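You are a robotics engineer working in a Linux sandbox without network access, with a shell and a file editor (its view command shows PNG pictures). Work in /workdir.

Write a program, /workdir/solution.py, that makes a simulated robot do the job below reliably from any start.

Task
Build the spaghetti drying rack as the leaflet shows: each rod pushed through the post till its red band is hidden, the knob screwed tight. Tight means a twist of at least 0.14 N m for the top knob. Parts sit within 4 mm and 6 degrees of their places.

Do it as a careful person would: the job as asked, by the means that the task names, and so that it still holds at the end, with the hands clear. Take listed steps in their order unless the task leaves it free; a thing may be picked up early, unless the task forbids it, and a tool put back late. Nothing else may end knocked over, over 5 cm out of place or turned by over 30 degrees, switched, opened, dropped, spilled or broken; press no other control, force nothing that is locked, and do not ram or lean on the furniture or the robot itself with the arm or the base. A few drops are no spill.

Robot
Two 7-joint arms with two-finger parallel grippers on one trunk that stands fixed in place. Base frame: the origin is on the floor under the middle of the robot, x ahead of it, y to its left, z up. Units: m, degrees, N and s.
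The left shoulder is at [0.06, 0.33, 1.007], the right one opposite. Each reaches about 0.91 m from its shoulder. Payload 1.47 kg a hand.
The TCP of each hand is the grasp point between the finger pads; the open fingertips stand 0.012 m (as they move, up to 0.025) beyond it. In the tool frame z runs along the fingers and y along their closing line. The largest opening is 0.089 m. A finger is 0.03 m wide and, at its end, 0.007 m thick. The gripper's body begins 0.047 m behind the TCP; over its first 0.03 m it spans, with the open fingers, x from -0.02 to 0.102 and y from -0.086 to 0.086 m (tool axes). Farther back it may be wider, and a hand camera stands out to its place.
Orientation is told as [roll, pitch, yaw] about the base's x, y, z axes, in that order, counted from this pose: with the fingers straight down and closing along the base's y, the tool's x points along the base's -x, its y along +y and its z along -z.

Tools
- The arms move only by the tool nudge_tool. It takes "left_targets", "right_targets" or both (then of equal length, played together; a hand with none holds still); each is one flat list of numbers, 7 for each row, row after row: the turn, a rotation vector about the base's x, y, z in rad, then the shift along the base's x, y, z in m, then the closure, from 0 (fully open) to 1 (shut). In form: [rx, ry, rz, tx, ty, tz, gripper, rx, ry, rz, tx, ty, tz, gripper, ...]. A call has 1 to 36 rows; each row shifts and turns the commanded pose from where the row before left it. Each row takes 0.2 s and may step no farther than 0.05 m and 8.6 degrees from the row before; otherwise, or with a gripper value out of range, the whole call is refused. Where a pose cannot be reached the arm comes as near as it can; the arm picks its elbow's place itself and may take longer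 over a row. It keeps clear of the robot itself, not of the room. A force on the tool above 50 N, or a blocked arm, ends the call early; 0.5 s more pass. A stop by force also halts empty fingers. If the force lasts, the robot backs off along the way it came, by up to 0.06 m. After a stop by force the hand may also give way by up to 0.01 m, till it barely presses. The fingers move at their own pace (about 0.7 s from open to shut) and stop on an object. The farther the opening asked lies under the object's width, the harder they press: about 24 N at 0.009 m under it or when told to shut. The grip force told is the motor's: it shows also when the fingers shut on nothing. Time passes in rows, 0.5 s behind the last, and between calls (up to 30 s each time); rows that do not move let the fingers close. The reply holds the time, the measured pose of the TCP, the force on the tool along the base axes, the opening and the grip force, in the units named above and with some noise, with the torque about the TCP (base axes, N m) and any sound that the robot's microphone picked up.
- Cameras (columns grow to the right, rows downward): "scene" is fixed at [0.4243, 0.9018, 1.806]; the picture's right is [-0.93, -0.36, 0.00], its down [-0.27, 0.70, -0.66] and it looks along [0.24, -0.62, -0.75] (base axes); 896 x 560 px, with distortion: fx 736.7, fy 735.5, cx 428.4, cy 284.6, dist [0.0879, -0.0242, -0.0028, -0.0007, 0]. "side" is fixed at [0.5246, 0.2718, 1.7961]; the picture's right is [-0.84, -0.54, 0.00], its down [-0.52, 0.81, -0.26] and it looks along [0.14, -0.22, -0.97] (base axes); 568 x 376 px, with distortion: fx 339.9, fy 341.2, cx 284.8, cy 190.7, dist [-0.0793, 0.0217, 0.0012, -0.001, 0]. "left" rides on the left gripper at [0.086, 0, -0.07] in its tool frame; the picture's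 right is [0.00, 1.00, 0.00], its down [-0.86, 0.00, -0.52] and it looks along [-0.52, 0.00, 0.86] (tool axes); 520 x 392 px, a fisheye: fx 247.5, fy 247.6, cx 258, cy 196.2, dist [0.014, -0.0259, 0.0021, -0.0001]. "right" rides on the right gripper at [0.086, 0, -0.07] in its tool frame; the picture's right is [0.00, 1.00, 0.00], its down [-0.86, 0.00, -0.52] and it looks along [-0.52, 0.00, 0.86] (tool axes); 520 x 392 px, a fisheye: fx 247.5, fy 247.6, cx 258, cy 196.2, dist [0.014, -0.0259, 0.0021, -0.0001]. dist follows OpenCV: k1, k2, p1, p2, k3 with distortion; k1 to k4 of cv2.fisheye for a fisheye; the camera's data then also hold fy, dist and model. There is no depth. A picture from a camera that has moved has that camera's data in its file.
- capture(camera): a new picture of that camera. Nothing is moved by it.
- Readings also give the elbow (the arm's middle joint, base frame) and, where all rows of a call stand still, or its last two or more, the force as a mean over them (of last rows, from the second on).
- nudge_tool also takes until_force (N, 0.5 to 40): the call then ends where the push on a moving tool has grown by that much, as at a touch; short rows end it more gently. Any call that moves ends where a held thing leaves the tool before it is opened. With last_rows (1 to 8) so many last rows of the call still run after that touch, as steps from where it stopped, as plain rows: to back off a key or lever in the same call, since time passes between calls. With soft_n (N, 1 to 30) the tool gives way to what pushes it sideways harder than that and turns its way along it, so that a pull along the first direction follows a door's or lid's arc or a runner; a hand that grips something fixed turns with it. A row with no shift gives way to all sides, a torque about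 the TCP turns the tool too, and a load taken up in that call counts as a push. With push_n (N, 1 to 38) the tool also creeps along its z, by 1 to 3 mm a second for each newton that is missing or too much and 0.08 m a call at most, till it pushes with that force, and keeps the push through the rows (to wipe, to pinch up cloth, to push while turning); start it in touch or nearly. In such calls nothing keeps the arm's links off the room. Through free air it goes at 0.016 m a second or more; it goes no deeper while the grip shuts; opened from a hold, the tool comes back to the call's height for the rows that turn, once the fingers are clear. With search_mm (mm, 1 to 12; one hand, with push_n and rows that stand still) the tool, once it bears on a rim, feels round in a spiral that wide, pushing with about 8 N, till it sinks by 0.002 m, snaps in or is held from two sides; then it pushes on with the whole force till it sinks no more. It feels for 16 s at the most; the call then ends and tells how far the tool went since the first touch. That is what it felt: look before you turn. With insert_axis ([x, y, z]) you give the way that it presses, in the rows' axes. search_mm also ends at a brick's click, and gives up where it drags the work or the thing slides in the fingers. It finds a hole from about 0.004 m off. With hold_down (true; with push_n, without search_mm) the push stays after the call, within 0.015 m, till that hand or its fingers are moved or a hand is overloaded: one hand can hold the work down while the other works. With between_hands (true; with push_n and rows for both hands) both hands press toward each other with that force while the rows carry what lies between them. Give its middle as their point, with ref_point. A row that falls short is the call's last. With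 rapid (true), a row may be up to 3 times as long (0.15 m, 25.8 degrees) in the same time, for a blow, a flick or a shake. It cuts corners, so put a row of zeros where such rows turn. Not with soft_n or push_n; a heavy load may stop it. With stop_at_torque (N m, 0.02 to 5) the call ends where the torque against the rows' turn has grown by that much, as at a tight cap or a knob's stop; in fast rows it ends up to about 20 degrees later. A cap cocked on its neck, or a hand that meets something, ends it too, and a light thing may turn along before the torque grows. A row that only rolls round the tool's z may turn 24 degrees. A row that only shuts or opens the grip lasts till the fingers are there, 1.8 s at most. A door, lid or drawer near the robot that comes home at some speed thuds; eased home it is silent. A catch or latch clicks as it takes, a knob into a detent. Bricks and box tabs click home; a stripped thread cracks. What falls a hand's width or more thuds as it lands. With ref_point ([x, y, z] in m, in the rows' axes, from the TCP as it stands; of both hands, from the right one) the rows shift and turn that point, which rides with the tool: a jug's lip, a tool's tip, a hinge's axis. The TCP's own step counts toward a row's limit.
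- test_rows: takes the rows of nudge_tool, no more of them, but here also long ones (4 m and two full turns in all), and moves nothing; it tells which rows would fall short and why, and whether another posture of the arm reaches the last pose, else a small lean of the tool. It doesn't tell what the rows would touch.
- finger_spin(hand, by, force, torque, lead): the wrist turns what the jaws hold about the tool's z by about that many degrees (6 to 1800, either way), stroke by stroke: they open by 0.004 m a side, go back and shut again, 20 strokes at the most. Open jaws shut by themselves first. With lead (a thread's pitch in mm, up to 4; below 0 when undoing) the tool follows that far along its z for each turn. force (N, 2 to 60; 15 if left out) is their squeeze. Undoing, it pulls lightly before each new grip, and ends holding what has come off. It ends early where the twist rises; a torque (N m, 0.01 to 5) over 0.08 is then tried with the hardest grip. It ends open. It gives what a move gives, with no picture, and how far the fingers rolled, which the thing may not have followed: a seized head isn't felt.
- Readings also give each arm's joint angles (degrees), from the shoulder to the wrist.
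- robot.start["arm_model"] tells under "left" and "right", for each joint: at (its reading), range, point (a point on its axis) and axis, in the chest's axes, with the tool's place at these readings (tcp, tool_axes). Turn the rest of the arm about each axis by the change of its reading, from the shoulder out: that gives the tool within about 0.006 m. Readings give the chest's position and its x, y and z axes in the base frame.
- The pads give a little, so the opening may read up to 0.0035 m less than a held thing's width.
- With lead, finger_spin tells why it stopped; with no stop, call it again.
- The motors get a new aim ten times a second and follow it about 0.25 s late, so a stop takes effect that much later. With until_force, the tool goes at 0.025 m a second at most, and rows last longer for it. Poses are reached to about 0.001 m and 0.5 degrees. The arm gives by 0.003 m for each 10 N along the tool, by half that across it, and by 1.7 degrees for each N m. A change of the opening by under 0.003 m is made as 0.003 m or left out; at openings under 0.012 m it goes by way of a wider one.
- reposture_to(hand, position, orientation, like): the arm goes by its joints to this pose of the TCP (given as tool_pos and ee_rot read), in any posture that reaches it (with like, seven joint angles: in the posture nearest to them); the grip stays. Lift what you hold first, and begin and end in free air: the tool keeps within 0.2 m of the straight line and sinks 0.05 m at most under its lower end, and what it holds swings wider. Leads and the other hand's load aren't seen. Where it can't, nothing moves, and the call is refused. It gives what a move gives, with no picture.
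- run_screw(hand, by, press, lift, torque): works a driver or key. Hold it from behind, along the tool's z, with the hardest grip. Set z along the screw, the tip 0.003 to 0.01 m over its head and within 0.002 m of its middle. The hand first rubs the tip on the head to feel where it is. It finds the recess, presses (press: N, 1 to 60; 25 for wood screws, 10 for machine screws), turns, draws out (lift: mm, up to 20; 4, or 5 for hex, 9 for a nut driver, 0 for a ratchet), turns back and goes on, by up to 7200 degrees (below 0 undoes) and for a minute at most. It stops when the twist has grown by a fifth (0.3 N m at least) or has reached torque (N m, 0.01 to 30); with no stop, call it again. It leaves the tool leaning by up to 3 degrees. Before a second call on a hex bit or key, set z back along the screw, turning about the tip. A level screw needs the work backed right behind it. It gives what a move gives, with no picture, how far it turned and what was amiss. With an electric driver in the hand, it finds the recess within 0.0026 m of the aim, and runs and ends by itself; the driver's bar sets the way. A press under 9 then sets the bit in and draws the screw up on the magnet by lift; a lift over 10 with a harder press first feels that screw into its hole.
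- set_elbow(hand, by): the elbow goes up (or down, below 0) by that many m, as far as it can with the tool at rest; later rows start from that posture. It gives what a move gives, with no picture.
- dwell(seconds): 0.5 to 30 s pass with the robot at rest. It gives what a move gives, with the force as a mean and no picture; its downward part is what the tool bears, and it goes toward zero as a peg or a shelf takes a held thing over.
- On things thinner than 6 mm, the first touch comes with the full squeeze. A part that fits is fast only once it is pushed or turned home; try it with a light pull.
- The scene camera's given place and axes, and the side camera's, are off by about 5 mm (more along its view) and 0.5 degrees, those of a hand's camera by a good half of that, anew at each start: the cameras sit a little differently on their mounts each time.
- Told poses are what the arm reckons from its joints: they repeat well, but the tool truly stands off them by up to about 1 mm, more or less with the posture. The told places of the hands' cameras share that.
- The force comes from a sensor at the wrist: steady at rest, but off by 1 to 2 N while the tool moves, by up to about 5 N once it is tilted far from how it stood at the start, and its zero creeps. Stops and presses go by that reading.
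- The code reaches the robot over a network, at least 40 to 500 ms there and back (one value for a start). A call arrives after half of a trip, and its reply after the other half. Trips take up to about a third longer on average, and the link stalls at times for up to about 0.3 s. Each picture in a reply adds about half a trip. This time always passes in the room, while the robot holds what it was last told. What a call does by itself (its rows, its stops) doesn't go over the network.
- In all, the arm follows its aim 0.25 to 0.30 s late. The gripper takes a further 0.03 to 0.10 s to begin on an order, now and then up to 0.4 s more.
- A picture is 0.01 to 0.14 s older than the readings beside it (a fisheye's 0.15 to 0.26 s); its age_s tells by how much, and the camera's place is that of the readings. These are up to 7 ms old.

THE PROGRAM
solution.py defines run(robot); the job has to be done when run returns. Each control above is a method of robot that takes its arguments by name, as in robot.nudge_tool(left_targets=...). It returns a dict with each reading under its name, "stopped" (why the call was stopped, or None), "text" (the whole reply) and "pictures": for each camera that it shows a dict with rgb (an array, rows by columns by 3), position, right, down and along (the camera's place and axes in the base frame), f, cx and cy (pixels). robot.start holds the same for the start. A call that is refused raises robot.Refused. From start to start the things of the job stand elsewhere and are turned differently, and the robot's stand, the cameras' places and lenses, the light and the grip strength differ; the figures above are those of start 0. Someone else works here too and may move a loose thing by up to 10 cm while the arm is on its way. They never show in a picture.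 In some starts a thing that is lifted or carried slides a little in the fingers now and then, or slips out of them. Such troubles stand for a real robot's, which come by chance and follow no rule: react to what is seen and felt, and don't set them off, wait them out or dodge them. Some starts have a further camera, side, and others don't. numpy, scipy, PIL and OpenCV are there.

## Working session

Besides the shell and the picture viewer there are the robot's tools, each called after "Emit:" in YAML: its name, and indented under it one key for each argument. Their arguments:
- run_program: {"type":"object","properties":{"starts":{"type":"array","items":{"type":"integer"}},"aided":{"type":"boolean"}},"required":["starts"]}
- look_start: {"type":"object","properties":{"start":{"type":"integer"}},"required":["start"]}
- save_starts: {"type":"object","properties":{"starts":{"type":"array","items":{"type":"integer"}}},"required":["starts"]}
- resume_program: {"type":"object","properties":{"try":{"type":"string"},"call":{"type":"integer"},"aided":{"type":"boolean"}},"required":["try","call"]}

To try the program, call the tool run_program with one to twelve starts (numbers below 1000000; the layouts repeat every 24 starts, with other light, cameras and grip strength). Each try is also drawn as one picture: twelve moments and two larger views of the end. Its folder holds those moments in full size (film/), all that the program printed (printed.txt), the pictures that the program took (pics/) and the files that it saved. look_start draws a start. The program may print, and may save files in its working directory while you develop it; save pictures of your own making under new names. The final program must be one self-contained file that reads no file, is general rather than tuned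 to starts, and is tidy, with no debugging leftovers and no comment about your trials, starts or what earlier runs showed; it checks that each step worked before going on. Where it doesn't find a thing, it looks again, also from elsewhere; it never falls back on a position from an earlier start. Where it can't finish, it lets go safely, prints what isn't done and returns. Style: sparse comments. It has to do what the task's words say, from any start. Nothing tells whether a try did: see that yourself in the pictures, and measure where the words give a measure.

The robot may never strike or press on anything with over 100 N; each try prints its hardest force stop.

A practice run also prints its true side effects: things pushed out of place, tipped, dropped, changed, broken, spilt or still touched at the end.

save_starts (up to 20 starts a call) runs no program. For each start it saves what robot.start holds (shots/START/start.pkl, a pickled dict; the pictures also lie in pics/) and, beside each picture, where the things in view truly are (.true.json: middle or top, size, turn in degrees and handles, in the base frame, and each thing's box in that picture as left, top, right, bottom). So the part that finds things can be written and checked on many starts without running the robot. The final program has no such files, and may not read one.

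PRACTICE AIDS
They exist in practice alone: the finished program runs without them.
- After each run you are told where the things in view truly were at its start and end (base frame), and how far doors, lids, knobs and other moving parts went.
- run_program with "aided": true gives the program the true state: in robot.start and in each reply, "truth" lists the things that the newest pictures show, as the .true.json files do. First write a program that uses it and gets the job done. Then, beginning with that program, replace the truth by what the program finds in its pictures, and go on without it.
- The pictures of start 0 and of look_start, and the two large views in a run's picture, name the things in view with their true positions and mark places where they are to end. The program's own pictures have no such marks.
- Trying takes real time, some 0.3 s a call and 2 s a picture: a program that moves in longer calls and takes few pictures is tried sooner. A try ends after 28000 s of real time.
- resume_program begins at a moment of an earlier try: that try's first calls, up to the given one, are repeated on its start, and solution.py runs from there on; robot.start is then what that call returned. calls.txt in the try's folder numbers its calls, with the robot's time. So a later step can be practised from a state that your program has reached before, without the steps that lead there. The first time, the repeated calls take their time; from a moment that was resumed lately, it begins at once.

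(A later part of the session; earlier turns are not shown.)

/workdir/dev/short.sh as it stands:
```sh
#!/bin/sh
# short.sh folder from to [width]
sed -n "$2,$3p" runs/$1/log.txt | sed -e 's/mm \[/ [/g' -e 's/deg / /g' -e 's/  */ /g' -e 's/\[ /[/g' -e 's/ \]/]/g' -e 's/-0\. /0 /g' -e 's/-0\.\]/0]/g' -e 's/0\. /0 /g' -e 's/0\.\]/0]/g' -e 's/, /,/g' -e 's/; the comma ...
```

Emit:
run_program:
  starts: [224,248,259,226,229,230,231,232,234,236,237,240]
  aided: true

```text
start 224: the program ran to its end; ended at 1854 s after 957 calls; force stops 0; side effects: none; picture: runs/045_start224/film.png
truly, at the start (base frame, m): lower foot middle [0.766, 0.075, 0.754], turned -89.0 degrees; upper foot middle [0.782, 0.275, 0.762], turned 0.0 degrees; rack post middle [0.751, 0.371, 0.766], turned -90.0 degrees; drying rod middle [0.748, -0.166, 0.766], turned -13.0 degrees; drying rod middle [0.742, -0.194, 0.766], turned -13.0 degrees; drying rod middle [0.735, -0.223, 0.766], turned -13.0 degrees; drying rod middle [0.728, -0.251, 0.766], turned -13.0 degrees; drying rod middle [0.721, -0.28, 0.766], turned -13.0 degrees; drying rod middle [0.715, -0.307, 0.766], turned -13.0 degrees; drying rod middle [0.708, -0.335, 0.766], turned -13.0 degrees; drying rod middle [0.701, -0.365, 0.766], turned -13.0 degrees; drying rod middle [0.695, -0.392, 0.766], turned -13.0 degrees; top knob middle [0.607, 0.165, 0.758], turned -42.0 degrees; post board middle [0.75, 0.32, 0.751], turned -90.0 degrees
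truly, at the end (base frame, m): lower foot middle [0.62, 0.099, 0.754], turned 178.0 degrees; upper foot middle [0.62, 0.099, 0.754], turned 87.0 degrees; rack post middle [0.62, 0.099, 0.903], turned -1.0 degrees; drying rod middle [0.62, 0.1, 0.866], turned -80.0 degrees; drying rod middle [0.62, 0.099, 0.887], turned -60.0 degrees; drying rod middle [0.62, 0.099, 0.908], turned -40.0 degrees; drying rod middle [0.62, 0.099, 0.929], turned -20.0 degrees; drying rod middle [0.62, 0.099, 0.95], turned -1.0 degrees; drying rod middle [0.62, 0.1, 0.971], turned 18.0 degrees; drying rod middle [0.619, 0.099, 0.992], turned 38.0 degrees; drying rod middle [0.62, 0.099, 1.013], turned 59.0 degrees; drying rod middle [0.62, 0.101, 1.034], turned 78.0 degrees; top knob middle [0.62, 0.099, 1.072], turned -174.0 degrees; rod board middle [0.72, -0.281, 0.753], turned -103.0 degrees; post board middle [0.751, 0.323, 0.751], turned -91.0 degrees
The rack is built and the knob is tight.

start 248: the program ran to its end; ended at 1494 s after 812 calls; force stops 0; side effects: none; picture: runs/045_start248/film.png
truly, at the start (base frame, m): lower foot middle [0.766, 0.075, 0.754], turned -89.0 degrees; upper foot middle [0.782, 0.275, 0.762], turned 0.0 degrees; rack post middle [0.751, 0.371, 0.766], turned -90.0 degrees; drying rod middle [0.748, -0.166, 0.766], turned -13.0 degrees; drying rod middle [0.742, -0.194, 0.766], turned -13.0 degrees; drying rod middle [0.735, -0.223, 0.766], turned -13.0 degrees; drying rod middle [0.728, -0.251, 0.766], turned -13.0 degrees; drying rod middle [0.721, -0.28, 0.766], turned -13.0 degrees; drying rod middle [0.715, -0.307, 0.766], turned -13.0 degrees; drying rod middle [0.708, -0.335, 0.766], turned -13.0 degrees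; drying rod middle [0.701, -0.365, 0.766], turned -13.0 degrees; drying rod middle [0.695, -0.392, 0.766], turned -13.0 degrees; top knob middle [0.607, 0.165, 0.758], turned -42.0 degrees; rod board middle [0.721, -0.28, 0.753], turned -103.0 degrees
truly, at the end (base frame, m): lower foot middle [0.61, 0.093, 0.754], turned -178.0 degrees; upper foot middle [0.61, 0.093, 0.754], turned 92.0 degrees; rack post middle [0.61, 0.093, 0.903], turned 3.0 degrees; drying rod middle [0.61, 0.093, 0.866], turned -77.0 degrees; drying rod middle [0.61, 0.093, 0.887], turned -57.0 degrees; drying rod middle [0.61, 0.093, 0.908], turned -36.0 degrees; drying rod middle [0.609, 0.094, 0.929], turned -16.0 degrees; drying rod middle [0.611, 0.093, 0.95], turned 4.0 degrees; drying rod middle [0.61, 0.093, 0.971], turned 23.0 degrees; drying rod middle [0.609, 0.093, 0.992], turned 42.0 degrees; drying rod middle [0.61, 0.093, 1.013], turned 62.0 degrees; drying rod middle [0.61, 0.093, 1.034], turned 82.0 degrees; top knob middle [0.61, 0.093, 1.072], turned -11.0 degrees; rod board middle [0.721, -0.276, 0.753], turned -104.0 degrees; post board middle [0.75, 0.32, 0.751], turned -90.0 degrees
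The rack is built and the knob is tight.

start 259: the program ran to its end; ended at 1135 s after 674 calls; force stops 0; side effects: none; picture: runs/045_start259/film.png
truly, at the start (base frame, m): lower foot middle [0.767, 0.123, 0.754], turned -97.0 degrees; upper foot middle [0.782, 0.325, 0.762], turned 0.0 degrees; rack post middle [0.751, 0.421, 0.766], turned -90.0 degrees; drying rod middle [0.696, -0.097, 0.766], turned 3.0 degrees; drying rod middle [0.698, -0.126, 0.766], turned 3.0 degrees; drying rod middle [0.699, -0.155, 0.766], turned 3.0 degrees; drying rod middle [0.7, -0.184, 0.766], turned 3.0 degrees; drying rod middle [0.702, -0.215, 0.766], turned 3.0 degrees; drying rod middle [0.703, -0.242, 0.766], turned 3.0 degrees; drying rod middle [0.704, -0.271, 0.766], turned 3.0 degrees; drying rod middle [0.706, -0.302, 0.766], turned 3.0 degrees; drying rod middle [0.707, -0.329, 0.766], turned 3.0 degrees; top knob middle [0.605, 0.348, 0.766], turned 157.0 degrees
truly, at the end (base frame, m): lower foot middle [0.631, 0.118, 0.754], turned 2.0 degrees; upper foot middle [0.631, 0.117, 0.754], turned 91.0 degrees; rack post middle [0.631, 0.118, 0.903], turned 2.0 degrees; drying rod middle [0.631, 0.117, 0.866], turned -79.0 degrees; drying rod middle [0.63, 0.119, 0.887], turned -59.0 degrees; drying rod middle [0.632, 0.117, 0.908], turned -39.0 degrees; drying rod middle [0.632, 0.117, 0.929], turned -19.0 degrees; drying rod middle [0.631, 0.118, 0.95], turned 1.0 degrees; drying rod middle [0.631, 0.117, 0.971], turned 21.0 degrees; drying rod middle [0.631, 0.118, 0.992], turned 41.0 degrees; drying rod middle [0.631, 0.117, 1.013], turned 61.0 degrees; drying rod middle [0.631, 0.115, 1.034], turned 81.0 degrees;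 top knob middle [0.631, 0.118, 1.072], turned 159.0 degrees; rod board middle [0.701, -0.212, 0.753], turned -88.0 degrees; post board middle [0.75, 0.37, 0.751], turned -90.0 degrees
The rack is built and the knob is tight.

start 226: the program ran to its end; ended at 2712 s after 1836 calls; force stops 0; side effects: none; picture: runs/045_start226/film.png
truly, at the start (base frame, m): lower foot middle [0.732, 0.002, 0.754], turned -90.0 degrees; upper foot middle [0.732, 0.225, 0.762], turned 0.0 degrees; rack post middle [0.7, 0.321, 0.766], turned -90.0 degrees; drying rod middle [0.638, -0.217, 0.766], turned 11.0 degrees; drying rod middle [0.644, -0.245, 0.766], turned 11.0 degrees; drying rod middle [0.65, -0.273, 0.766], turned 11.0 degrees; drying rod middle [0.655, -0.302, 0.766], turned 11.0 degrees; drying rod middle [0.661, -0.332, 0.766], turned 11.0 degrees; drying rod middle [0.667, -0.359, 0.766], turned 11.0 degrees; drying rod middle [0.673, -0.387, 0.766], turned 11.0 degrees; drying rod middle [0.679, -0.417, 0.766], turned 11.0 degrees; drying rod middle [0.684, -0.444, 0.766], turned 11.0 degrees; top knob middle [0.567, 0.27, 0.766], turned -83.0 degrees; rod board middle [0.661, -0.331, 0.753], turned -79.0 degrees; post board middle [0.7, 0.27, 0.751], turned -90.0 degrees
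truly, at the end (base frame, m): lower foot middle [0.567, 0.069, 0.754], turned -94.0 degrees; upper foot middle [0.568, 0.069, 0.754], turned 176.0 degrees; rack post middle [0.568, 0.069, 0.903], turned 86.0 degrees; drying rod middle [0.57, 0.069, 0.866], turned 5.0 degrees; drying rod middle [0.571, 0.07, 0.887], turned 26.0 degrees; drying rod middle [0.57, 0.071, 0.908], turned 47.0 degrees; drying rod middle [0.569, 0.071, 0.929], turned 67.0 degrees; drying rod middle [0.661, -0.335, 0.766], turned 12.0 degrees; drying rod middle [0.668, -0.363, 0.766], turned 12.0 degrees; drying rod middle [0.673, -0.39, 0.766], turned 12.0 degrees; drying rod middle [0.679, -0.419, 0.766], turned 12.0 degrees; drying rod middle [0.685, -0.447, 0.766], turned 12.0 degrees; top knob middle [0.629, 0.292, 0.766], turned -78.0 degrees; rod board middle [0.661, -0.334, 0.753], turned -78.0 degrees; post board middle [0.761, 0.304, 0.751], turned -85.0 degrees
Not done: rod 5 and what follows it.

start 229: the program ran to its end; ended at 1536 s after 744 calls; force stops 0; side effects: none; picture: runs/045_start229/film.png
truly, at the start (base frame, m): lower foot middle [0.732, 0.181, 0.754], turned -94.0 degrees; upper foot middle [0.788, 0.399, 0.762], turned 16.0 degrees; rack post middle [0.701, 0.521, 0.766], turned -90.0 degrees; drying rod middle [0.718, -0.002, 0.766], turned 3.0 degrees; drying rod middle [0.719, -0.031, 0.766], turned 3.0 degrees; drying rod middle [0.721, -0.06, 0.766], turned 3.0 degrees; drying rod middle [0.722, -0.089, 0.766], turned 3.0 degrees; drying rod middle [0.724, -0.119, 0.766], turned 3.0 degrees; drying rod middle [0.725, -0.146, 0.766], turned 3.0 degrees; drying rod middle [0.727, -0.175, 0.766], turned 3.0 degrees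; drying rod middle [0.728, -0.206, 0.766], turned 3.0 degrees; drying rod middle [0.73, -0.233, 0.766], turned 3.0 degrees; top knob middle [0.54, 0.41, 0.766], turned -80.0 degrees; tumbler middle [0.416, -0.664, 0.674], turned 180.0 degrees
truly, at the end (base frame, m): lower foot middle [0.608, 0.18, 0.754], turned 1.0 degrees; upper foot middle [0.608, 0.18, 0.754], turned 91.0 degrees; rack post middle [0.608, 0.18, 0.903], turned 2.0 degrees; drying rod middle [0.608, 0.179, 0.866], turned -80.0 degrees; drying rod middle [0.608, 0.179, 0.887], turned -60.0 degrees; drying rod middle [0.608, 0.18, 0.908], turned -40.0 degrees; drying rod middle [0.609, 0.179, 0.929], turned -20.0 degrees; drying rod middle [0.608, 0.18, 0.95], turned 0.0 degrees; drying rod middle [0.608, 0.18, 0.971], turned 20.0 degrees; drying rod middle [0.608, 0.18, 0.992], turned 40.0 degrees; drying rod middle [0.608, 0.18, 1.013], turned 60.0 degrees; drying rod middle [0.608, 0.181, 1.034], turned 81.0 degrees; top knob middle [0.608, 0.18, 1.072], turned -78.0 degrees; post board middle [0.7, 0.47, 0.751], turned -90.0 degrees
The rack is built and the knob is tight.

start 230: the program ran to its end; ended at 1287 s after 761 calls; force stops 0; side effects: none; picture: runs/045_start230/film.png
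truly, at the start (base frame, m): lower foot middle [0.713, 0.05, 0.754], turned -101.0 degrees; upper foot middle [0.722, 0.273, 0.762], turned 1.0 degrees; rack post middle [0.688, 0.368, 0.766], turned -89.0 degrees; drying rod middle [0.686, -0.176, 0.766], turned -5.0 degrees; drying rod middle [0.683, -0.205, 0.766], turned -5.0 degrees; drying rod middle [0.681, -0.234, 0.766], turned -5.0 degrees; drying rod middle [0.678, -0.263, 0.766], turned -5.0 degrees; drying rod middle [0.675, -0.293, 0.766], turned -5.0 degrees; drying rod middle [0.673, -0.32, 0.766], turned -5.0 degrees; drying rod middle [0.671, -0.349, 0.766], turned -5.0 degrees; drying rod middle [0.668, -0.379, 0.766], turned -5.0 degrees; drying rod middle [0.666, -0.407, 0.766], turned -5.0 degrees; top knob middle [0.523, 0.254, 0.766], turned -136.0 degrees; rod board middle [0.676, -0.292, 0.753], turned -95.0 degrees; post board middle [0.689, 0.317, 0.751], turned -89.0 degrees
truly, at the end (base frame, m): lower foot middle [0.578, 0.071, 0.754], turned -3.0 degrees; upper foot middle [0.578, 0.071, 0.754], turned 87.0 degrees; rack post middle [0.578, 0.071, 0.903], turned -2.0 degrees; drying rod middle [0.578, 0.07, 0.866], turned -83.0 degrees; drying rod middle [0.578, 0.072, 0.887], turned -63.0 degrees; drying rod middle [0.578, 0.072, 0.908], turned -43.0 degrees; drying rod middle [0.578, 0.071, 0.929], turned -23.0 degrees; drying rod middle [0.579, 0.071, 0.95], turned -3.0 degrees; drying rod middle [0.578, 0.071, 0.971], turned 17.0 degrees; drying rod middle [0.578, 0.071, 0.992], turned 37.0 degrees; drying rod middle [0.578, 0.071, 1.013], turned 57.0 degrees; drying rod middle [0.578, 0.072, 1.034], turned 77.0 degrees; top knob middle [0.578, 0.071, 1.072], turned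 146.0 degrees; rod board middle [0.674, -0.295, 0.753], turned -94.0 degrees; post board middle [0.689, 0.317, 0.751], turned -89.0 degrees
truly, parts that move: brown carton left bottom flap turns from 90 (shut) to 0 (open) degrees: 0 at the start, 0 to 0 on the way, 0 at the end; brown carton back bottom flap turns from 90 (shut) to 0 (open) degrees: 0 at the start, 0 to 0 on the way, 0 at the end
The rack is built and the knob is tight.

start 231: the program ran to its end; ended at 1218 s after 746 calls; force stops 0; side effects: none; picture: runs/045_start231/film.png
truly, at the start (base frame, m): lower foot middle [0.729, 0.141, 0.754], turned -94.0 degrees; upper foot middle [0.776, 0.336, 0.762], turned -176.0 degrees; rack post middle [0.691, 0.463, 0.766], turned -91.0 degrees; drying rod middle [0.731, -0.04, 0.766], turned 3.0 degrees; drying rod middle [0.732, -0.069, 0.766], turned 3.0 degrees; drying rod middle [0.734, -0.098, 0.766], turned 3.0 degrees; drying rod middle [0.735, -0.127, 0.766], turned 3.0 degrees; drying rod middle [0.737, -0.157, 0.766], turned 3.0 degrees; drying rod middle [0.738, -0.185, 0.766], turned 3.0 degrees; drying rod middle [0.74, -0.214, 0.766], turned 3.0 degrees; drying rod middle [0.741, -0.244, 0.766], turned 3.0 degrees; drying rod middle [0.743, -0.272, 0.766], turned 3.0 degrees; top knob middle [0.554, 0.322, 0.766], turned 46.0 degrees; post board middle [0.69, 0.412, 0.751], turned -91.0 degrees; tumbler middle [0.416, -0.714, 0.674], turned 180.0 degrees
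truly, at the end (base frame, m): lower foot middle [0.59, 0.15, 0.754], turned 4.0 degrees; upper foot middle [0.59, 0.15, 0.754], turned -86.0 degrees; rack post middle [0.59, 0.15, 0.903], turned 5.0 degrees; drying rod middle [0.59, 0.151, 0.866], turned -76.0 degrees; drying rod middle [0.59, 0.151, 0.887], turned -56.0 degrees; drying rod middle [0.59, 0.151, 0.908], turned -36.0 degrees; drying rod middle [0.59, 0.15, 0.929], turned -16.0 degrees; drying rod middle [0.591, 0.15, 0.95], turned 4.0 degrees; drying rod middle [0.591, 0.151, 0.971], turned 24.0 degrees; drying rod middle [0.591, 0.151, 0.992], turned 44.0 degrees; drying rod middle [0.59, 0.15, 1.013], turned 64.0 degrees; drying rod middle [0.59, 0.15, 1.034], turned 84.0 degrees; top knob middle [0.59, 0.15, 1.072], turned 49.0 degrees; post board middle [0.69, 0.412, 0.751], turned -91.0 degrees; rod board middle [0.736, -0.156, 0.753], turned -87.0 degrees
truly, parts that move: brown carton back bottom flap turns from 90 (shut) to 0 (open) degrees: 0 at the start, 0 to 0 on the way, 0 at the end
The rack is built and the knob is tight.

start 232: the program ran to its end; ended at 1211 s after 744 calls; force stops 0; side effects: none; picture: runs/045_start232/film.png
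truly, at the start (base frame, m): lower foot middle [0.74, 0.105, 0.754], turned -62.0 degrees; upper foot middle [0.723, 0.327, 0.762], turned 1.0 degrees; rack post middle [0.69, 0.423, 0.766], turned -89.0 degrees; drying rod middle [0.687, -0.097, 0.766], turned -2.0 degrees; drying rod middle [0.686, -0.126, 0.766], turned -2.0 degrees; drying rod middle [0.685, -0.155, 0.766], turned -2.0 degrees; drying rod middle [0.684, -0.184, 0.766], turned -2.0 degrees; drying rod middle [0.683, -0.214, 0.766], turned -2.0 degrees; drying rod middle [0.682, -0.242, 0.766], turned -2.0 degrees; drying rod middle [0.68, -0.271, 0.766], turned -2.0 degrees; drying rod middle [0.679, -0.301, 0.766], turned -2.0 degrees; drying rod middle [0.678, -0.329, 0.766], turned -2.0 degrees; top knob middle [0.551, 0.287, 0.766], turned 139.0 degrees; post board middle [0.69, 0.372, 0.751], turned -89.0 degrees; rod board middle [0.683, -0.213, 0.753], turned -92.0 degrees
truly, at the end (base frame, m): lower foot middle [0.615, 0.114, 0.754], turned -174.0 degrees; upper foot middle [0.615, 0.114, 0.754], turned 96.0 degrees; rack post middle [0.615, 0.114, 0.903], turned 7.0 degrees; drying rod middle [0.615, 0.114, 0.866], turned -75.0 degrees; drying rod middle [0.614, 0.114, 0.887], turned -55.0 degrees; drying rod middle [0.613, 0.114, 0.908], turned -35.0 degrees; drying rod middle [0.614, 0.114, 0.929], turned -15.0 degrees; drying rod middle [0.615, 0.114, 0.95], turned 5.0 degrees; drying rod middle [0.615, 0.113, 0.971], turned 25.0 degrees; drying rod middle [0.614, 0.113, 0.992], turned 45.0 degrees; drying rod middle [0.614, 0.113, 1.013], turned 66.0 degrees; drying rod middle [0.615, 0.113, 1.034], turned 87.0 degrees; top knob middle [0.615, 0.114, 1.072], turned 139.0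 degrees; post board middle [0.69, 0.371, 0.751], turned -89.0 degrees; rod board middle [0.682, -0.212, 0.753], turned -92.0 degrees
truly, parts that move: brown carton left bottom flap turns from 90 (shut) to 0 (open) degrees: 0 at the start, 0 to 0 on the way, 0 at the end; brown carton back bottom flap turns from 90 (shut) to 0 (open) degrees: 0 at the start, 0 to 0 on the way, 0 at the end
The rack is built and the knob is tight.

start 234: the program ran to its end; ended at 1668 s after 870 calls; force stops 0; side effects: none; picture: runs/045_start234/film.png
truly, at the start (base frame, m): lower foot middle [0.719, 0.084, 0.754], turned -106.0 degrees; upper foot middle [0.732, 0.325, 0.762], turned 0.0 degrees; rack post middle [0.701, 0.421, 0.766], turned -90.0 degrees; drying rod middle [0.7, -0.123, 0.766], turned 3.0 degrees; drying rod middle [0.702, -0.152, 0.766], turned 3.0 degrees; drying rod middle [0.704, -0.181, 0.766], turned 3.0 degrees; drying rod middle [0.705, -0.21, 0.766], turned 3.0 degrees; drying rod middle [0.707, -0.24, 0.766], turned 3.0 degrees; drying rod middle [0.709, -0.268, 0.766], turned 3.0 degrees; drying rod middle [0.711, -0.297, 0.766], turned 3.0 degrees; drying rod middle [0.712, -0.327, 0.766], turned 3.0 degrees; drying rod middle [0.714, -0.355, 0.766], turned 3.0 degrees; top knob middle [0.821, 0.224, 0.757], turned 150.0 degrees; tumbler middle [0.416, -0.764, 0.674], turned 180.0 degrees; bread roll middle [0.586, -0.749, 0.658]
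truly, at the end (base frame, m): lower foot middle [0.585, 0.116, 0.754], turned -2.0 degrees; upper foot middle [0.585, 0.116, 0.754], turned 89.0 degrees; rack post middle [0.585, 0.116, 0.903], turned 0.0 degrees; drying rod middle [0.585, 0.116, 0.866], turned -82.0 degrees; drying rod middle [0.586, 0.114, 0.887], turned -62.0 degrees; drying rod middle [0.585, 0.116, 0.908], turned -42.0 degrees; drying rod middle [0.587, 0.115, 0.929], turned -22.0 degrees; drying rod middle [0.585, 0.116, 0.95], turned -2.0 degrees; drying rod middle [0.586, 0.116, 0.971], turned 18.0 degrees; drying rod middle [0.585, 0.116, 1.013], turned 58.0 degrees; drying rod middle [0.585, 0.116, 0.992], turned 38.0 degrees; drying rod middle [0.585, 0.116, 1.034], turned 79.0 degrees; top knob middle [0.585, 0.116, 1.072], turned -168.0 degrees; post board middle [0.7, 0.37, 0.751], turned -90.0 degrees; rod board middle [0.707, -0.239, 0.753], turned -87.0 degrees
The rack is built and the knob is tight.

start 236: the program ran to its end; ended at 1554 s after 776 calls; force stops 0; side effects: none; picture: runs/045_start236/film.png
truly, at the start (base frame, m): lower foot middle [0.739, 0.092, 0.754], turned -88.0 degrees; upper foot middle [0.732, 0.325, 0.762], turned 0.0 degrees; rack post middle [0.701, 0.421, 0.766], turned -90.0 degrees; drying rod middle [0.669, -0.135, 0.766], turned 10.0 degrees; drying rod middle [0.674, -0.164, 0.766], turned 10.0 degrees; drying rod middle [0.679, -0.192, 0.766], turned 10.0 degrees; drying rod middle [0.684, -0.221, 0.766], turned 10.0 degrees; drying rod middle [0.69, -0.251, 0.766], turned 10.0 degrees; drying rod middle [0.694, -0.278, 0.766], turned 10.0 degrees; drying rod middle [0.7, -0.306, 0.766], turned 10.0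 degrees; drying rod middle [0.705, -0.336, 0.766], turned 10.0 degrees; drying rod middle [0.71, -0.363, 0.766], turned 10.0 degrees; top knob middle [0.546, 0.208, 0.758], turned 14.0 degrees; rod board middle [0.689, -0.25, 0.753], turned -80.0 degrees; post board middle [0.7, 0.37, 0.751], turned -90.0 degrees
truly, at the end (base frame, m): lower foot middle [0.614, 0.106, 0.754], turned -180.0 degrees; upper foot middle [0.614, 0.106, 0.754], turned 90.0 degrees; rack post middle [0.614, 0.106, 0.903], turned 2.0 degrees; drying rod middle [0.614, 0.106, 0.866], turned -80.0 degrees; drying rod middle [0.614, 0.107, 0.887], turned -60.0 degrees; drying rod middle [0.614, 0.106, 0.908], turned -39.0 degrees; drying rod middle [0.614, 0.106, 0.929], turned -19.0 degrees; drying rod middle [0.613, 0.106, 0.95], turned 1.0 degrees; drying rod middle [0.615, 0.107, 0.971], turned 21.0 degrees; drying rod middle [0.614, 0.107, 0.992], turned 41.0 degrees; drying rod middle [0.614, 0.107, 1.013], turned 60.0 degrees; drying rod middle [0.614, 0.106, 1.034], turned 81.0 degrees; top knob middle [0.614, 0.106, 1.072], turned 132.0 degrees; rod board middle [0.687, -0.248, 0.753], turned -80.0 degrees; post board middle [0.7, 0.37, 0.751], turned -90.0 degrees
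The rack is built and the knob is tight.

start 237: the program ran to its end; ended at 1615 s after 1023 calls; force stops 0; side effects: none; picture: runs/045_start237/film.png
truly, at the start (base frame, m): lower foot middle [0.73, 0.128, 0.754], turned -86.0 degrees; upper foot middle [0.752, 0.373, 0.762], turned 177.0 degrees; rack post middle [0.698, 0.467, 0.766], turned -91.0 degrees; drying rod middle [0.703, -0.095, 0.766], turned -3.0 degrees; drying rod middle [0.702, -0.124, 0.766], turned -3.0 degrees; drying rod middle [0.701, -0.153, 0.766], turned -3.0 degrees; drying rod middle [0.699, -0.182, 0.766], turned -3.0 degrees; drying rod middle [0.698, -0.212, 0.766], turned -3.0 degrees; drying rod middle [0.697, -0.24, 0.766], turned -3.0 degrees; drying rod middle [0.695, -0.269, 0.766], turned -3.0 degrees; drying rod middle [0.694, -0.299, 0.766], turned -3.0 degrees; drying rod middle [0.693, -0.326, 0.766], turned -3.0 degrees; top knob middle [0.556, 0.407, 0.766], turned -20.0 degrees; rod board middle [0.698, -0.211, 0.753], turned -93.0 degrees
truly, at the end (base frame, m): lower foot middle [0.599, 0.172, 0.754], turned 176.0 degrees; upper foot middle [0.599, 0.172, 0.754], turned -94.0 degrees; rack post middle [0.599, 0.172, 0.903], turned -2.0 degrees; drying rod middle [0.599, 0.173, 0.866], turned -84.0 degrees; drying rod middle [0.6, 0.172, 0.887], turned -64.0 degrees; drying rod middle [0.599, 0.173, 0.908], turned -44.0 degrees; drying rod middle [0.6, 0.172, 0.929], turned -22.0 degrees; drying rod middle [0.599, 0.172, 0.95], turned -3.0 degrees; drying rod middle [0.599, 0.172, 0.971], turned 16.0 degrees; drying rod middle [0.599, 0.172, 0.992], turned 36.0 degrees; drying rod middle [0.599, 0.173, 1.013], turned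 56.0 degrees; drying rod middle [0.599, 0.171, 1.034], turned 77.0 degrees; top knob middle [0.599, 0.172, 1.072], turned -18.0 degrees; rod board middle [0.697, -0.209, 0.753], turned -93.0 degrees; post board middle [0.697, 0.415, 0.751], turned -91.0 degrees
The rack is built and the knob is tight.

start 240: the program ran to its end; ended at 1254 s after 766 calls; force stops 0; side effects: none; picture: runs/045_start240/film.png
truly, at the start (base frame, m): lower foot middle [0.714, 0.094, 0.754], turned -84.0 degrees; upper foot middle [0.732, 0.325, 0.762], turned 0.0 degrees; rack post middle [0.701, 0.421, 0.766], turned -90.0 degrees; drying rod middle [0.671, -0.12, 0.766], turned 13.0 degrees; drying rod middle [0.677, -0.148, 0.766], turned 13.0 degrees; drying rod middle [0.684, -0.176, 0.766], turned 13.0 degrees; drying rod middle [0.69, -0.205, 0.766], turned 13.0 degrees; drying rod middle [0.697, -0.234, 0.766], turned 13.0 degrees; drying rod middle [0.703, -0.261, 0.766], turned 13.0 degrees; drying rod middle [0.71, -0.289, 0.766], turned 13.0 degrees; drying rod middle [0.716, -0.319, 0.766], turned 13.0 degrees; drying rod middle [0.723, -0.346, 0.766], turned 13.0 degrees; top knob middle [0.542, 0.214, 0.758], turned 117.0 degrees; rod board middle [0.697, -0.233, 0.753], turned -77.0 degrees
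truly, at the end (base frame, m): lower foot middle [0.607, 0.127, 0.754], turned -179.0 degrees; upper foot middle [0.607, 0.127, 0.754], turned 91.0 degrees; rack post middle [0.607, 0.127, 0.903], turned 2.0 degrees; drying rod middle [0.607, 0.127, 0.866], turned -79.0 degrees; drying rod middle [0.607, 0.127, 0.887], turned -59.0 degrees; drying rod middle [0.607, 0.127, 0.908], turned -39.0 degrees; drying rod middle [0.607, 0.127, 0.929], turned -19.0 degrees; drying rod middle [0.609, 0.127, 0.95], turned 1.0 degrees; drying rod middle [0.608, 0.128, 0.971], turned 21.0 degrees; drying rod middle [0.608, 0.128, 0.992], turned 41.0 degrees; drying rod middle [0.608, 0.128, 1.013], turned 61.0 degrees; drying rod middle [0.607, 0.127, 1.034], turned 82.0 degrees; top knob middle [0.607, 0.127, 1.072], turned 27.0 degrees; rod board middle [0.694, -0.229, 0.753], turned -78.0 degrees; post board middle [0.7, 0.37, 0.751], turned -90.0 degrees
The rack is built and the knob is tight.
```

```bash
cd /workdir; for s in 224 248 259 226 229 230 231 232 234 236 237 240; do echo "== $s"; grep -n -i "trouble\|Looking again\|seek\|steady\|shove\|bring\|draw_near\|thud\|site" runs/045_start$s/log.txt | sed 's/; the commanded pose is now the measured one//;s/the \(right\|left\) hand did not arrive//' | cut -c1-130 | head -24; done; grep -h draw_rack runs/045_start{224,248,259}/log.txt
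```

```text
== 224
7:  site [0.614  0.084  0.7383] room 0.141
28:Trouble with the lower foot: the lower foot is not where it was.
262:Trouble with rod 8:  (out of reach).
== 248
6:  site [0.614  0.084  0.7388] room 0.141
11:Trouble with standing the knob up before the lower foot: the knob is not where it was.
32:  draw_near lower foot [0.767 0.074 0.752]
36:Trouble with the lower foot: the lower foot lay out of reach.
== 259
6:  site [0.632  0.132  0.7397] room 0.144
10:Trouble with the lower foot: the lower foot is not where it was.
== 226
6:  site [0.584  0.03   0.7401] room 0.144
115:  steady [ 0.3  2.7 -1.2] [-0.  -0.3  0.3]
128:  steady [ 1.   2.7 -0.7] [-0.   0.5 -0.6]
134:Trouble with rod 2: the rod does not go into its hole.
174:  steady [-0.3  3.  -0.1] [ 0.1 -0.2  0. ]
180:Trouble with rod 2: the rod does not go into its hole.
211:  steady [0.  3.5 0. ] [-0.4  0.5  0.1]
221:Trouble with rod 2: the rod does not go into its hole.
245:  steady [-1.1  2.5  1.3] [0.  0.2 1.1]
258:  steady [1.6 4.  1.8] [-0.4  1.3  1.5]
261:    seek 0.33->0.88 [-0.8  7.9  0. ] 0.32->0.77 [ 1.4  3.3 20.8]
265:Trouble with rod 2: the rod does not go into its hole.
316:Trouble with rod 3: the rack does not turn.
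345:Trouble with rod 3: the rack does not turn.
374:Trouble with rod 3: the rack does not turn.
403:Trouble with rod 3: the rack does not turn.
473:Trouble with rod 4: the rack does not turn.
486:Trouble with rod 4: the fingers met something above the rod.
538:Trouble with rod 5: the rack does not turn.
547:Trouble with rod 5: the fingers missed the post.
554:Trouble with rod 5: the fingers missed the post.
566:Trouble with rod 5: the fingers met something above the rod.
579:Trouble with rod 5: the fingers met something above the rod.
592:Trouble with rod 5: the fingers met something above the rod.
== 229
5:  site [0.596  0.186  0.7387] room 0.16717675
189:Trouble with rod 7:  (stopped in row 5 (right hand): the held thing left the tool).
== 230
7:  site [0.596  0.06   0.7377] room 0.159
11:Trouble with the lower foot: the lower foot is not where it was.
== 231
5:  site [0.596  0.15   0.7382] room 0.16304187
== 232
5:  site [0.602  0.114  0.7393] room 0.1619535
== 234
5:  site [0.596  0.108  0.7405] room 0.165
209:  [call 418 nudge_tool t964.0] stopped in row 10 (right hand): the held thing left the tool ['heard: thud']
210:Trouble with rod 7:  (stopped in row 10 (right hand): the held thing left the tool).
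224:Trouble with rod 7:  (stopped in row 6 (right hand): the held thing left the tool).
== 236
5:  site [0.602  0.108  0.7396] room 0.1649535
225:  steady [ 1.5  4.9 -0.1] [0.1 0.9 0.1]
273:  steady [ 2.2  6.  -0. ] [0.2 0.5 0.2]
== 237
5:  site [0.596 0.156 0.74 ] room 0.165
183:  [call 355 nudge_tool t720.4] stopped in row 12 (right hand): the held thing left the tool ['heard: thud']
184:Trouble with rod 7:  (stopped in row 12 (right hand): the held thing left the tool).
201:Trouble with rod 7: no free way for the right hand.
259:  [call 522 nudge_tool t1075.3] stopped in row 9 (right hand): the held thing left the tool ['heard: thud']
260:Trouble with rod 9:  (stopped in row 9 (right hand): the held thing left the tool).
== 240
5:  site [0.596  0.108  0.7397] room 0.1661349
  draw_rack p[633.9  96.1 739.3] xaz-1.8 z[-0.001  0.003  1.   ] -> p[620.7  98.8 739.3] xaz-2.5 z[-0.001  0.002  1.   ]
  draw_rack p[609.8  92.1 738.4] xaz1.8 z[0.001 0.002 1.   ] -> p[609.8  92.1 738.4] xaz1.8 z[0.001 0.002 1.   ]
  draw_rack p[629.9 120.2 739.2] xaz-178.6 z[-0.003  0.003  1.   ] -> p[629.9 120.2 739.2] xaz-178.6 z[-0.003  0.003  1.   ]
```

View /workdir/runs/045_start226/film.png

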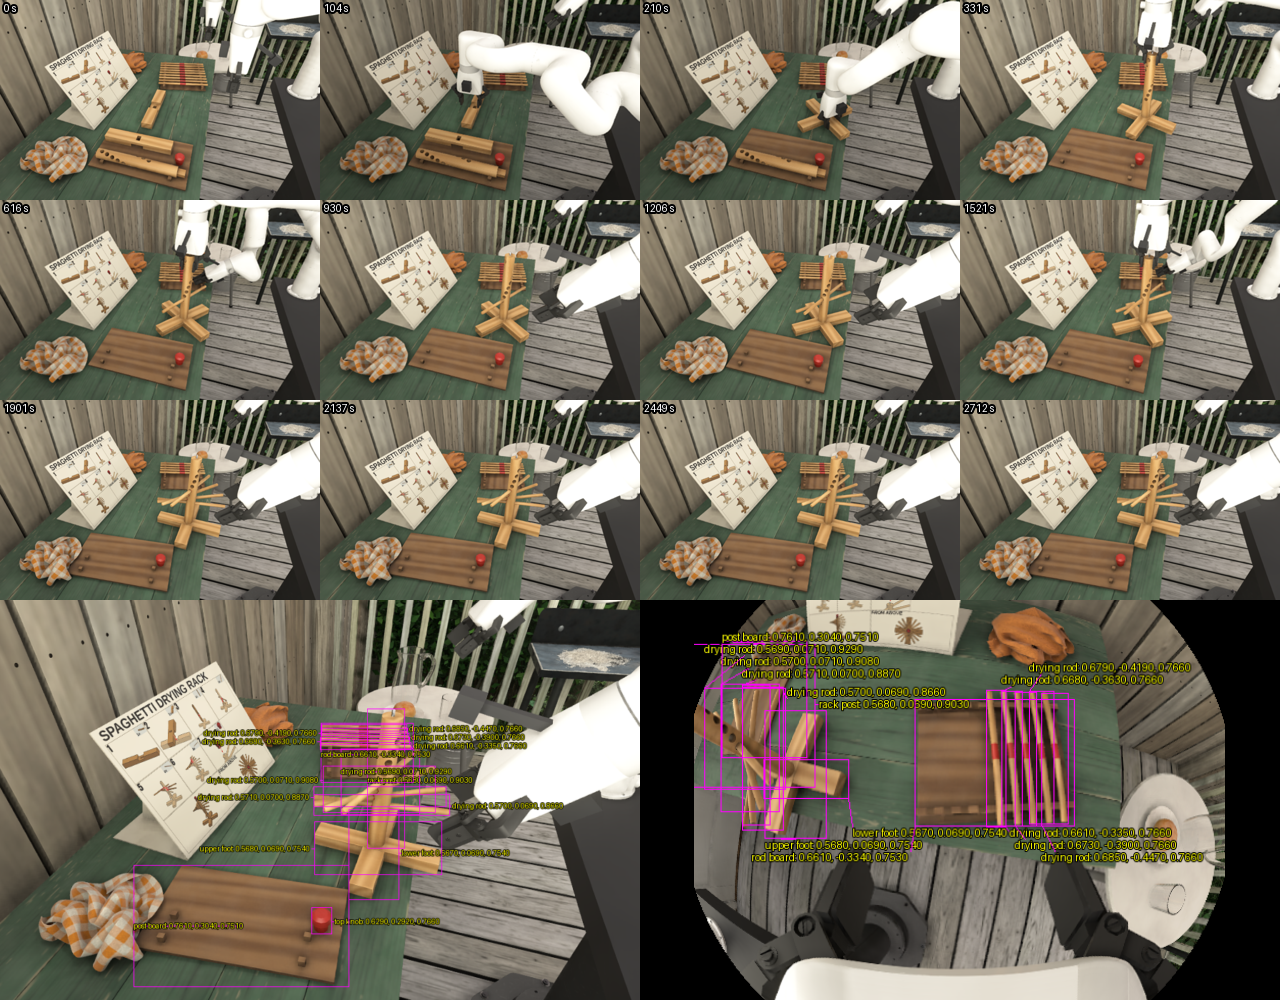

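```bash
cd /workdir; sh dev/short.sh 045_start226 85 150; wc -l src/*.py
```

```text
 band 0
 repose right True [-48,-10,35,76,-158,-71,159] [32,-40,-17,117,-16,59,7]
STEP rod 2 399.8 call 204
 v54 rack 0.92 [0 0 0] [0 0 0] err [-2,0,0]; 0.58 [-0.1 0.1 -0.5] [-0.1 0 0.6] err [0,0,-12]; tilt 0.3
 spin -22 lift 0.0 -> -14; hand 65
 v55 rack 0.96 [-0.7 0.7 0] [0 0 -0.1] err [-2,-1,0]; 0.49 [-0.3 0.1 -2.8] [0.6 -0.1 0.2] err [-1,0,-15]; tilt 0.8
 v56 rack 0.85 [0.1 0 0] [0 0 0] err [-1,0,0]; 0.68 [-0.4 -0.3 -2.] [-0.2 0 13.5] err [0,0,-20]; tilt 1.0
 spin -19 lift 0.0 -> -6; hand 86
 v57 refit rod 0.96 [-0.5 -0.3 1.] [0.1 0.1 0] err [5,3,-4]
 v58 refit rod 0.95 [-0.2 0.1 -0.2] [0.1 0 0] err [4,2,-4]
 feel right 30 went 24.0 True F[0.6 0.3 0.5]
 feel right 6 went 0.2 True F[0.7 0.1 -0.1]
 v59 refit rod 0.97 [0 -0.1 0.3] [-0.1 0 0] err [5,2,-4]
 v60 refit rod 0.95 [-0.2 0 0] [0.1 0 0] err [5,2,-4]
 feel right 30 went 24.8 True F[0.8 0.3 -0.1]
 feel right 5 went 1.1 True F[0.8 0.9 0.6]
 v61 refit rod 0.95 [0 0.8 0.2] [0.1 0 0] err [5,2,-3]
 v62 refit rod 0.95 [-0.1 0.3 -0.5] [0.1 0 0] err [4,2,-3]
 feel right 30 went 26.1 True F[0.7 0.7 0.8]
 feel right 4 went 1.4 True F[0.5 1.2 0.2]
 v63 hold rod 0.91 moved [-0.3 1. 0] [0 -0.2 -0.1] err [4,2,-3] w0.0115
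 v64 hold rod 0.90 moved [-0.2 0.6 0.1] [0 0.2 -0.1] err [3,3,-4] w0.0115
 v64 rack 0.70 [-0.7 -1.3 -0.1] [0 0 0.3] err [0,0,0]; 0.39 [-0.7 -1.3 0] [0 0 0] err [1,0,-20]; tilt 1.0
 v65 hold rod 0.94 moved [-0.3 0.2 0] [0.1 -0.4 -0.1] err [2,3,-4] w0.0115
 v65 rack 0.67 [-0.1 -0.4 -0.1] [0 0 0] err [1,0,0]; 0.35 [-0.1 -0.4 -0.1] [0 0 0] err [1,0,-20]; tilt 1.0
 feel right 16 went 9.5 True F[0.7 0.1 -0.3]
 v67 rack 0.67 [0.5 -0.6 0] [0 0 -0.3] err [0,-1,0]; 0.34 [0.5 -0.6 0] [0 0 0] err [1,0,-20]; tilt 1.0
 v68 hold rod 0.90 moved [-0.1 -0.1 -0.1] [0.3 0.4 -0.1] err [2,4,-4] w0.0115
 v68 rack 0.66 [0.2 -0.7 -0.1] [0 0 0] err [0,0,0]; 0.36 [0.2 -0.7 -0.1] [0 0 0] err [2,1,-20]; tilt 1.0
 feel right 16 went 8.5 True F[0.7 0.1 -0.3]
 steady [0.3 2.7 -1.2] [0 -0.3 0.3]
 v70 rack 0.70 [-0.2 0.9 0.2] [0 0 -0.8] err [-1,-1,0]; 0.34 [-0.2 0.9 0.2] [0 0 0] err [1,1,-21]; tilt 1.0
 v71 hold rod 0.90 moved [0 0.1 0] [0 0.1 0] err [2,3,-4] w0.0115
 v71 rack 0.66 [-0.1 -1.4 -0.1] [0 0 0.1] err [0,0,0]; 0.37 [-0.1 -1.4 0] [0 0 0] err [2,2,-21]; tilt 1.0
 feel right 16 went 7.8 True F[0.7 0.2 -0.2]
 v73 rack 0.70 [1.3 -3.7 0.1] [0 0 -0.6] err [0,-1,0]; 0.37 [1.3 -3.7 0.1] [0 0 0] err [2,4,-21]; tilt 1.0
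 v74 hold rod 0.92 moved [-0.3 0 -0.2] [-0.1 0.7 0.1] err [2,3,-5] w0.0115
 v74 rack 0.66 [-0.1 -0.4 -0.1] [0 0 0.1] err [0,-1,0]; 0.35 [-0.1 -0.4 -0.1] [0 0 0] err [3,4,-21]; tilt 1.0
 feel right 16 went 6.5 True F[0.8 0.1 -0.4]
 v76 rack 0.70 [1.5 -2.1 0] [0 0 -0.5] err [-1,0,0]; 0.40 [1.5 -2.2 0.1] [0 0 0] err [2,5,-20]; tilt 1.0
 v77 hold rod 0.94 moved [0.1 0.3 0.1] [0.1 0.3 -0.1] err [3,3,-4] w0.0115
 v77 rack 0.68 [0.1 -0.8 -0.1] [0 0 0.1] err [0,0,0]; 0.31 [0.1 -0.8 -0.1] [0 0 0] err [2,5,-20]; tilt 1.0
 feel right 16 went 3.9 True F[0.6 0.1 -0.4]
 steady [1. 2.7 -0.7] [0 0.5 -0.6]
 v79 rack 0.70 [0.1 0.1 0.1] [0 0 -0.3] err [-1,0,0]; 0.27 [0.1 0.1 0.1] [0 0 0] err [3,6,-20]; tilt 1.0
 v80 hold rod 0.91 moved [-0.1 -0.2 0] [0 0 0] err [3,3,-4] w0.0115
 v80 rack 0.67 [0 -0.3 -0.1] [0 0 0.1] err [0,0,0]; 0.30 [0 -0.3 -0.1] [0 0 0] err [3,6,-20]; tilt 1.0
 feel right 16 went 4.1 True F[0.7 0.3 -0.3]
 v82 rack 0.70 [0.5 -0.6 0.2] [0 0 -0.2] err [0,0,0]; 0.24 [0.5 -0.6 0.2] [0 0 0] err [2,6,-20]; tilt 1.0
Trouble with rod 2: the rod does not go into its hole.
 feel right 85 went 40.8 True F[0.8 0.2 0.7]
 feel right 60 went 61.0 False F[0.7 0.5 -0.2]
 feel left 60 went 60.2 False F[0.9 0.3 0]
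 v85 rack 0.55 [-3.9 0.4 0.6] [0 0 0] err [2,-3,1]; 0.45 [-1.1 -2.5 -0.7] [-0.8 0.2 -1.9] err [2,0,-20]; tilt 0.4
 repose right True [85,-20,-52,76,151,-74,-164] [31,-39,-17,117,-15,59,6]
 band 0
 v87 survey [('fee',0.55,[2,-3,1]),('pos',0.45,[2,0,-20]),('rod',0.76,[4,2,-5]),('rod',0.75,[4,3,-5]),('rod',0.74,[4,2,-5]),('rod',0.75,[5,3,-4]),('rod',0.7,[5,3,-4]),('r
STEP rod 2 573.4 call 322
 v88 rack 0.96 [5. 0.8 0] [0 0 -0.5] err [-2,-1,1]; 0.51 [1.9 1.4 -1.2] [0.5 0.4 -0.2] err [0,1,-21]; tilt 0.5
 v89 rack 0.94 [-0.7 -0.6 -0.1] [0 0 0] err [-1,-1,0]; 0.47 [-0.3 1.3 -2.3] [0.1 -0.5 -1.] err [0,-1,-23]; tilt 0.8
 v90 refit rod 0.97 [0.2 0.1 0.7] [0.1 0.4 0] err [4,2,-4]
 v91 refit rod 0.96 [0.1 -0.1 -0.3] [0.1 0 0] err [4,2,-4]
 feel right 30 went 25.1 True F[2. 0.6 0.7]
 feel right 5 went 0.2 True F[1.7 0.5 0.6]
 v92 refit rod 0.96 [-0.1 0.2 0.1] [-0.1 0 0] err [5,2,-4]
 v93 refit rod 0.95 [-0.4 -0.1 0] [0.1 0 0] err [5,2,-4]
   109 src/a_geom.py
   272 src/b_shapes.py
   205 src/c_fit.py
   261 src/d_find.py
   187 src/e_arm.py
   439 src/f_work.py
   911 src/g_job.py
  2384 total
```

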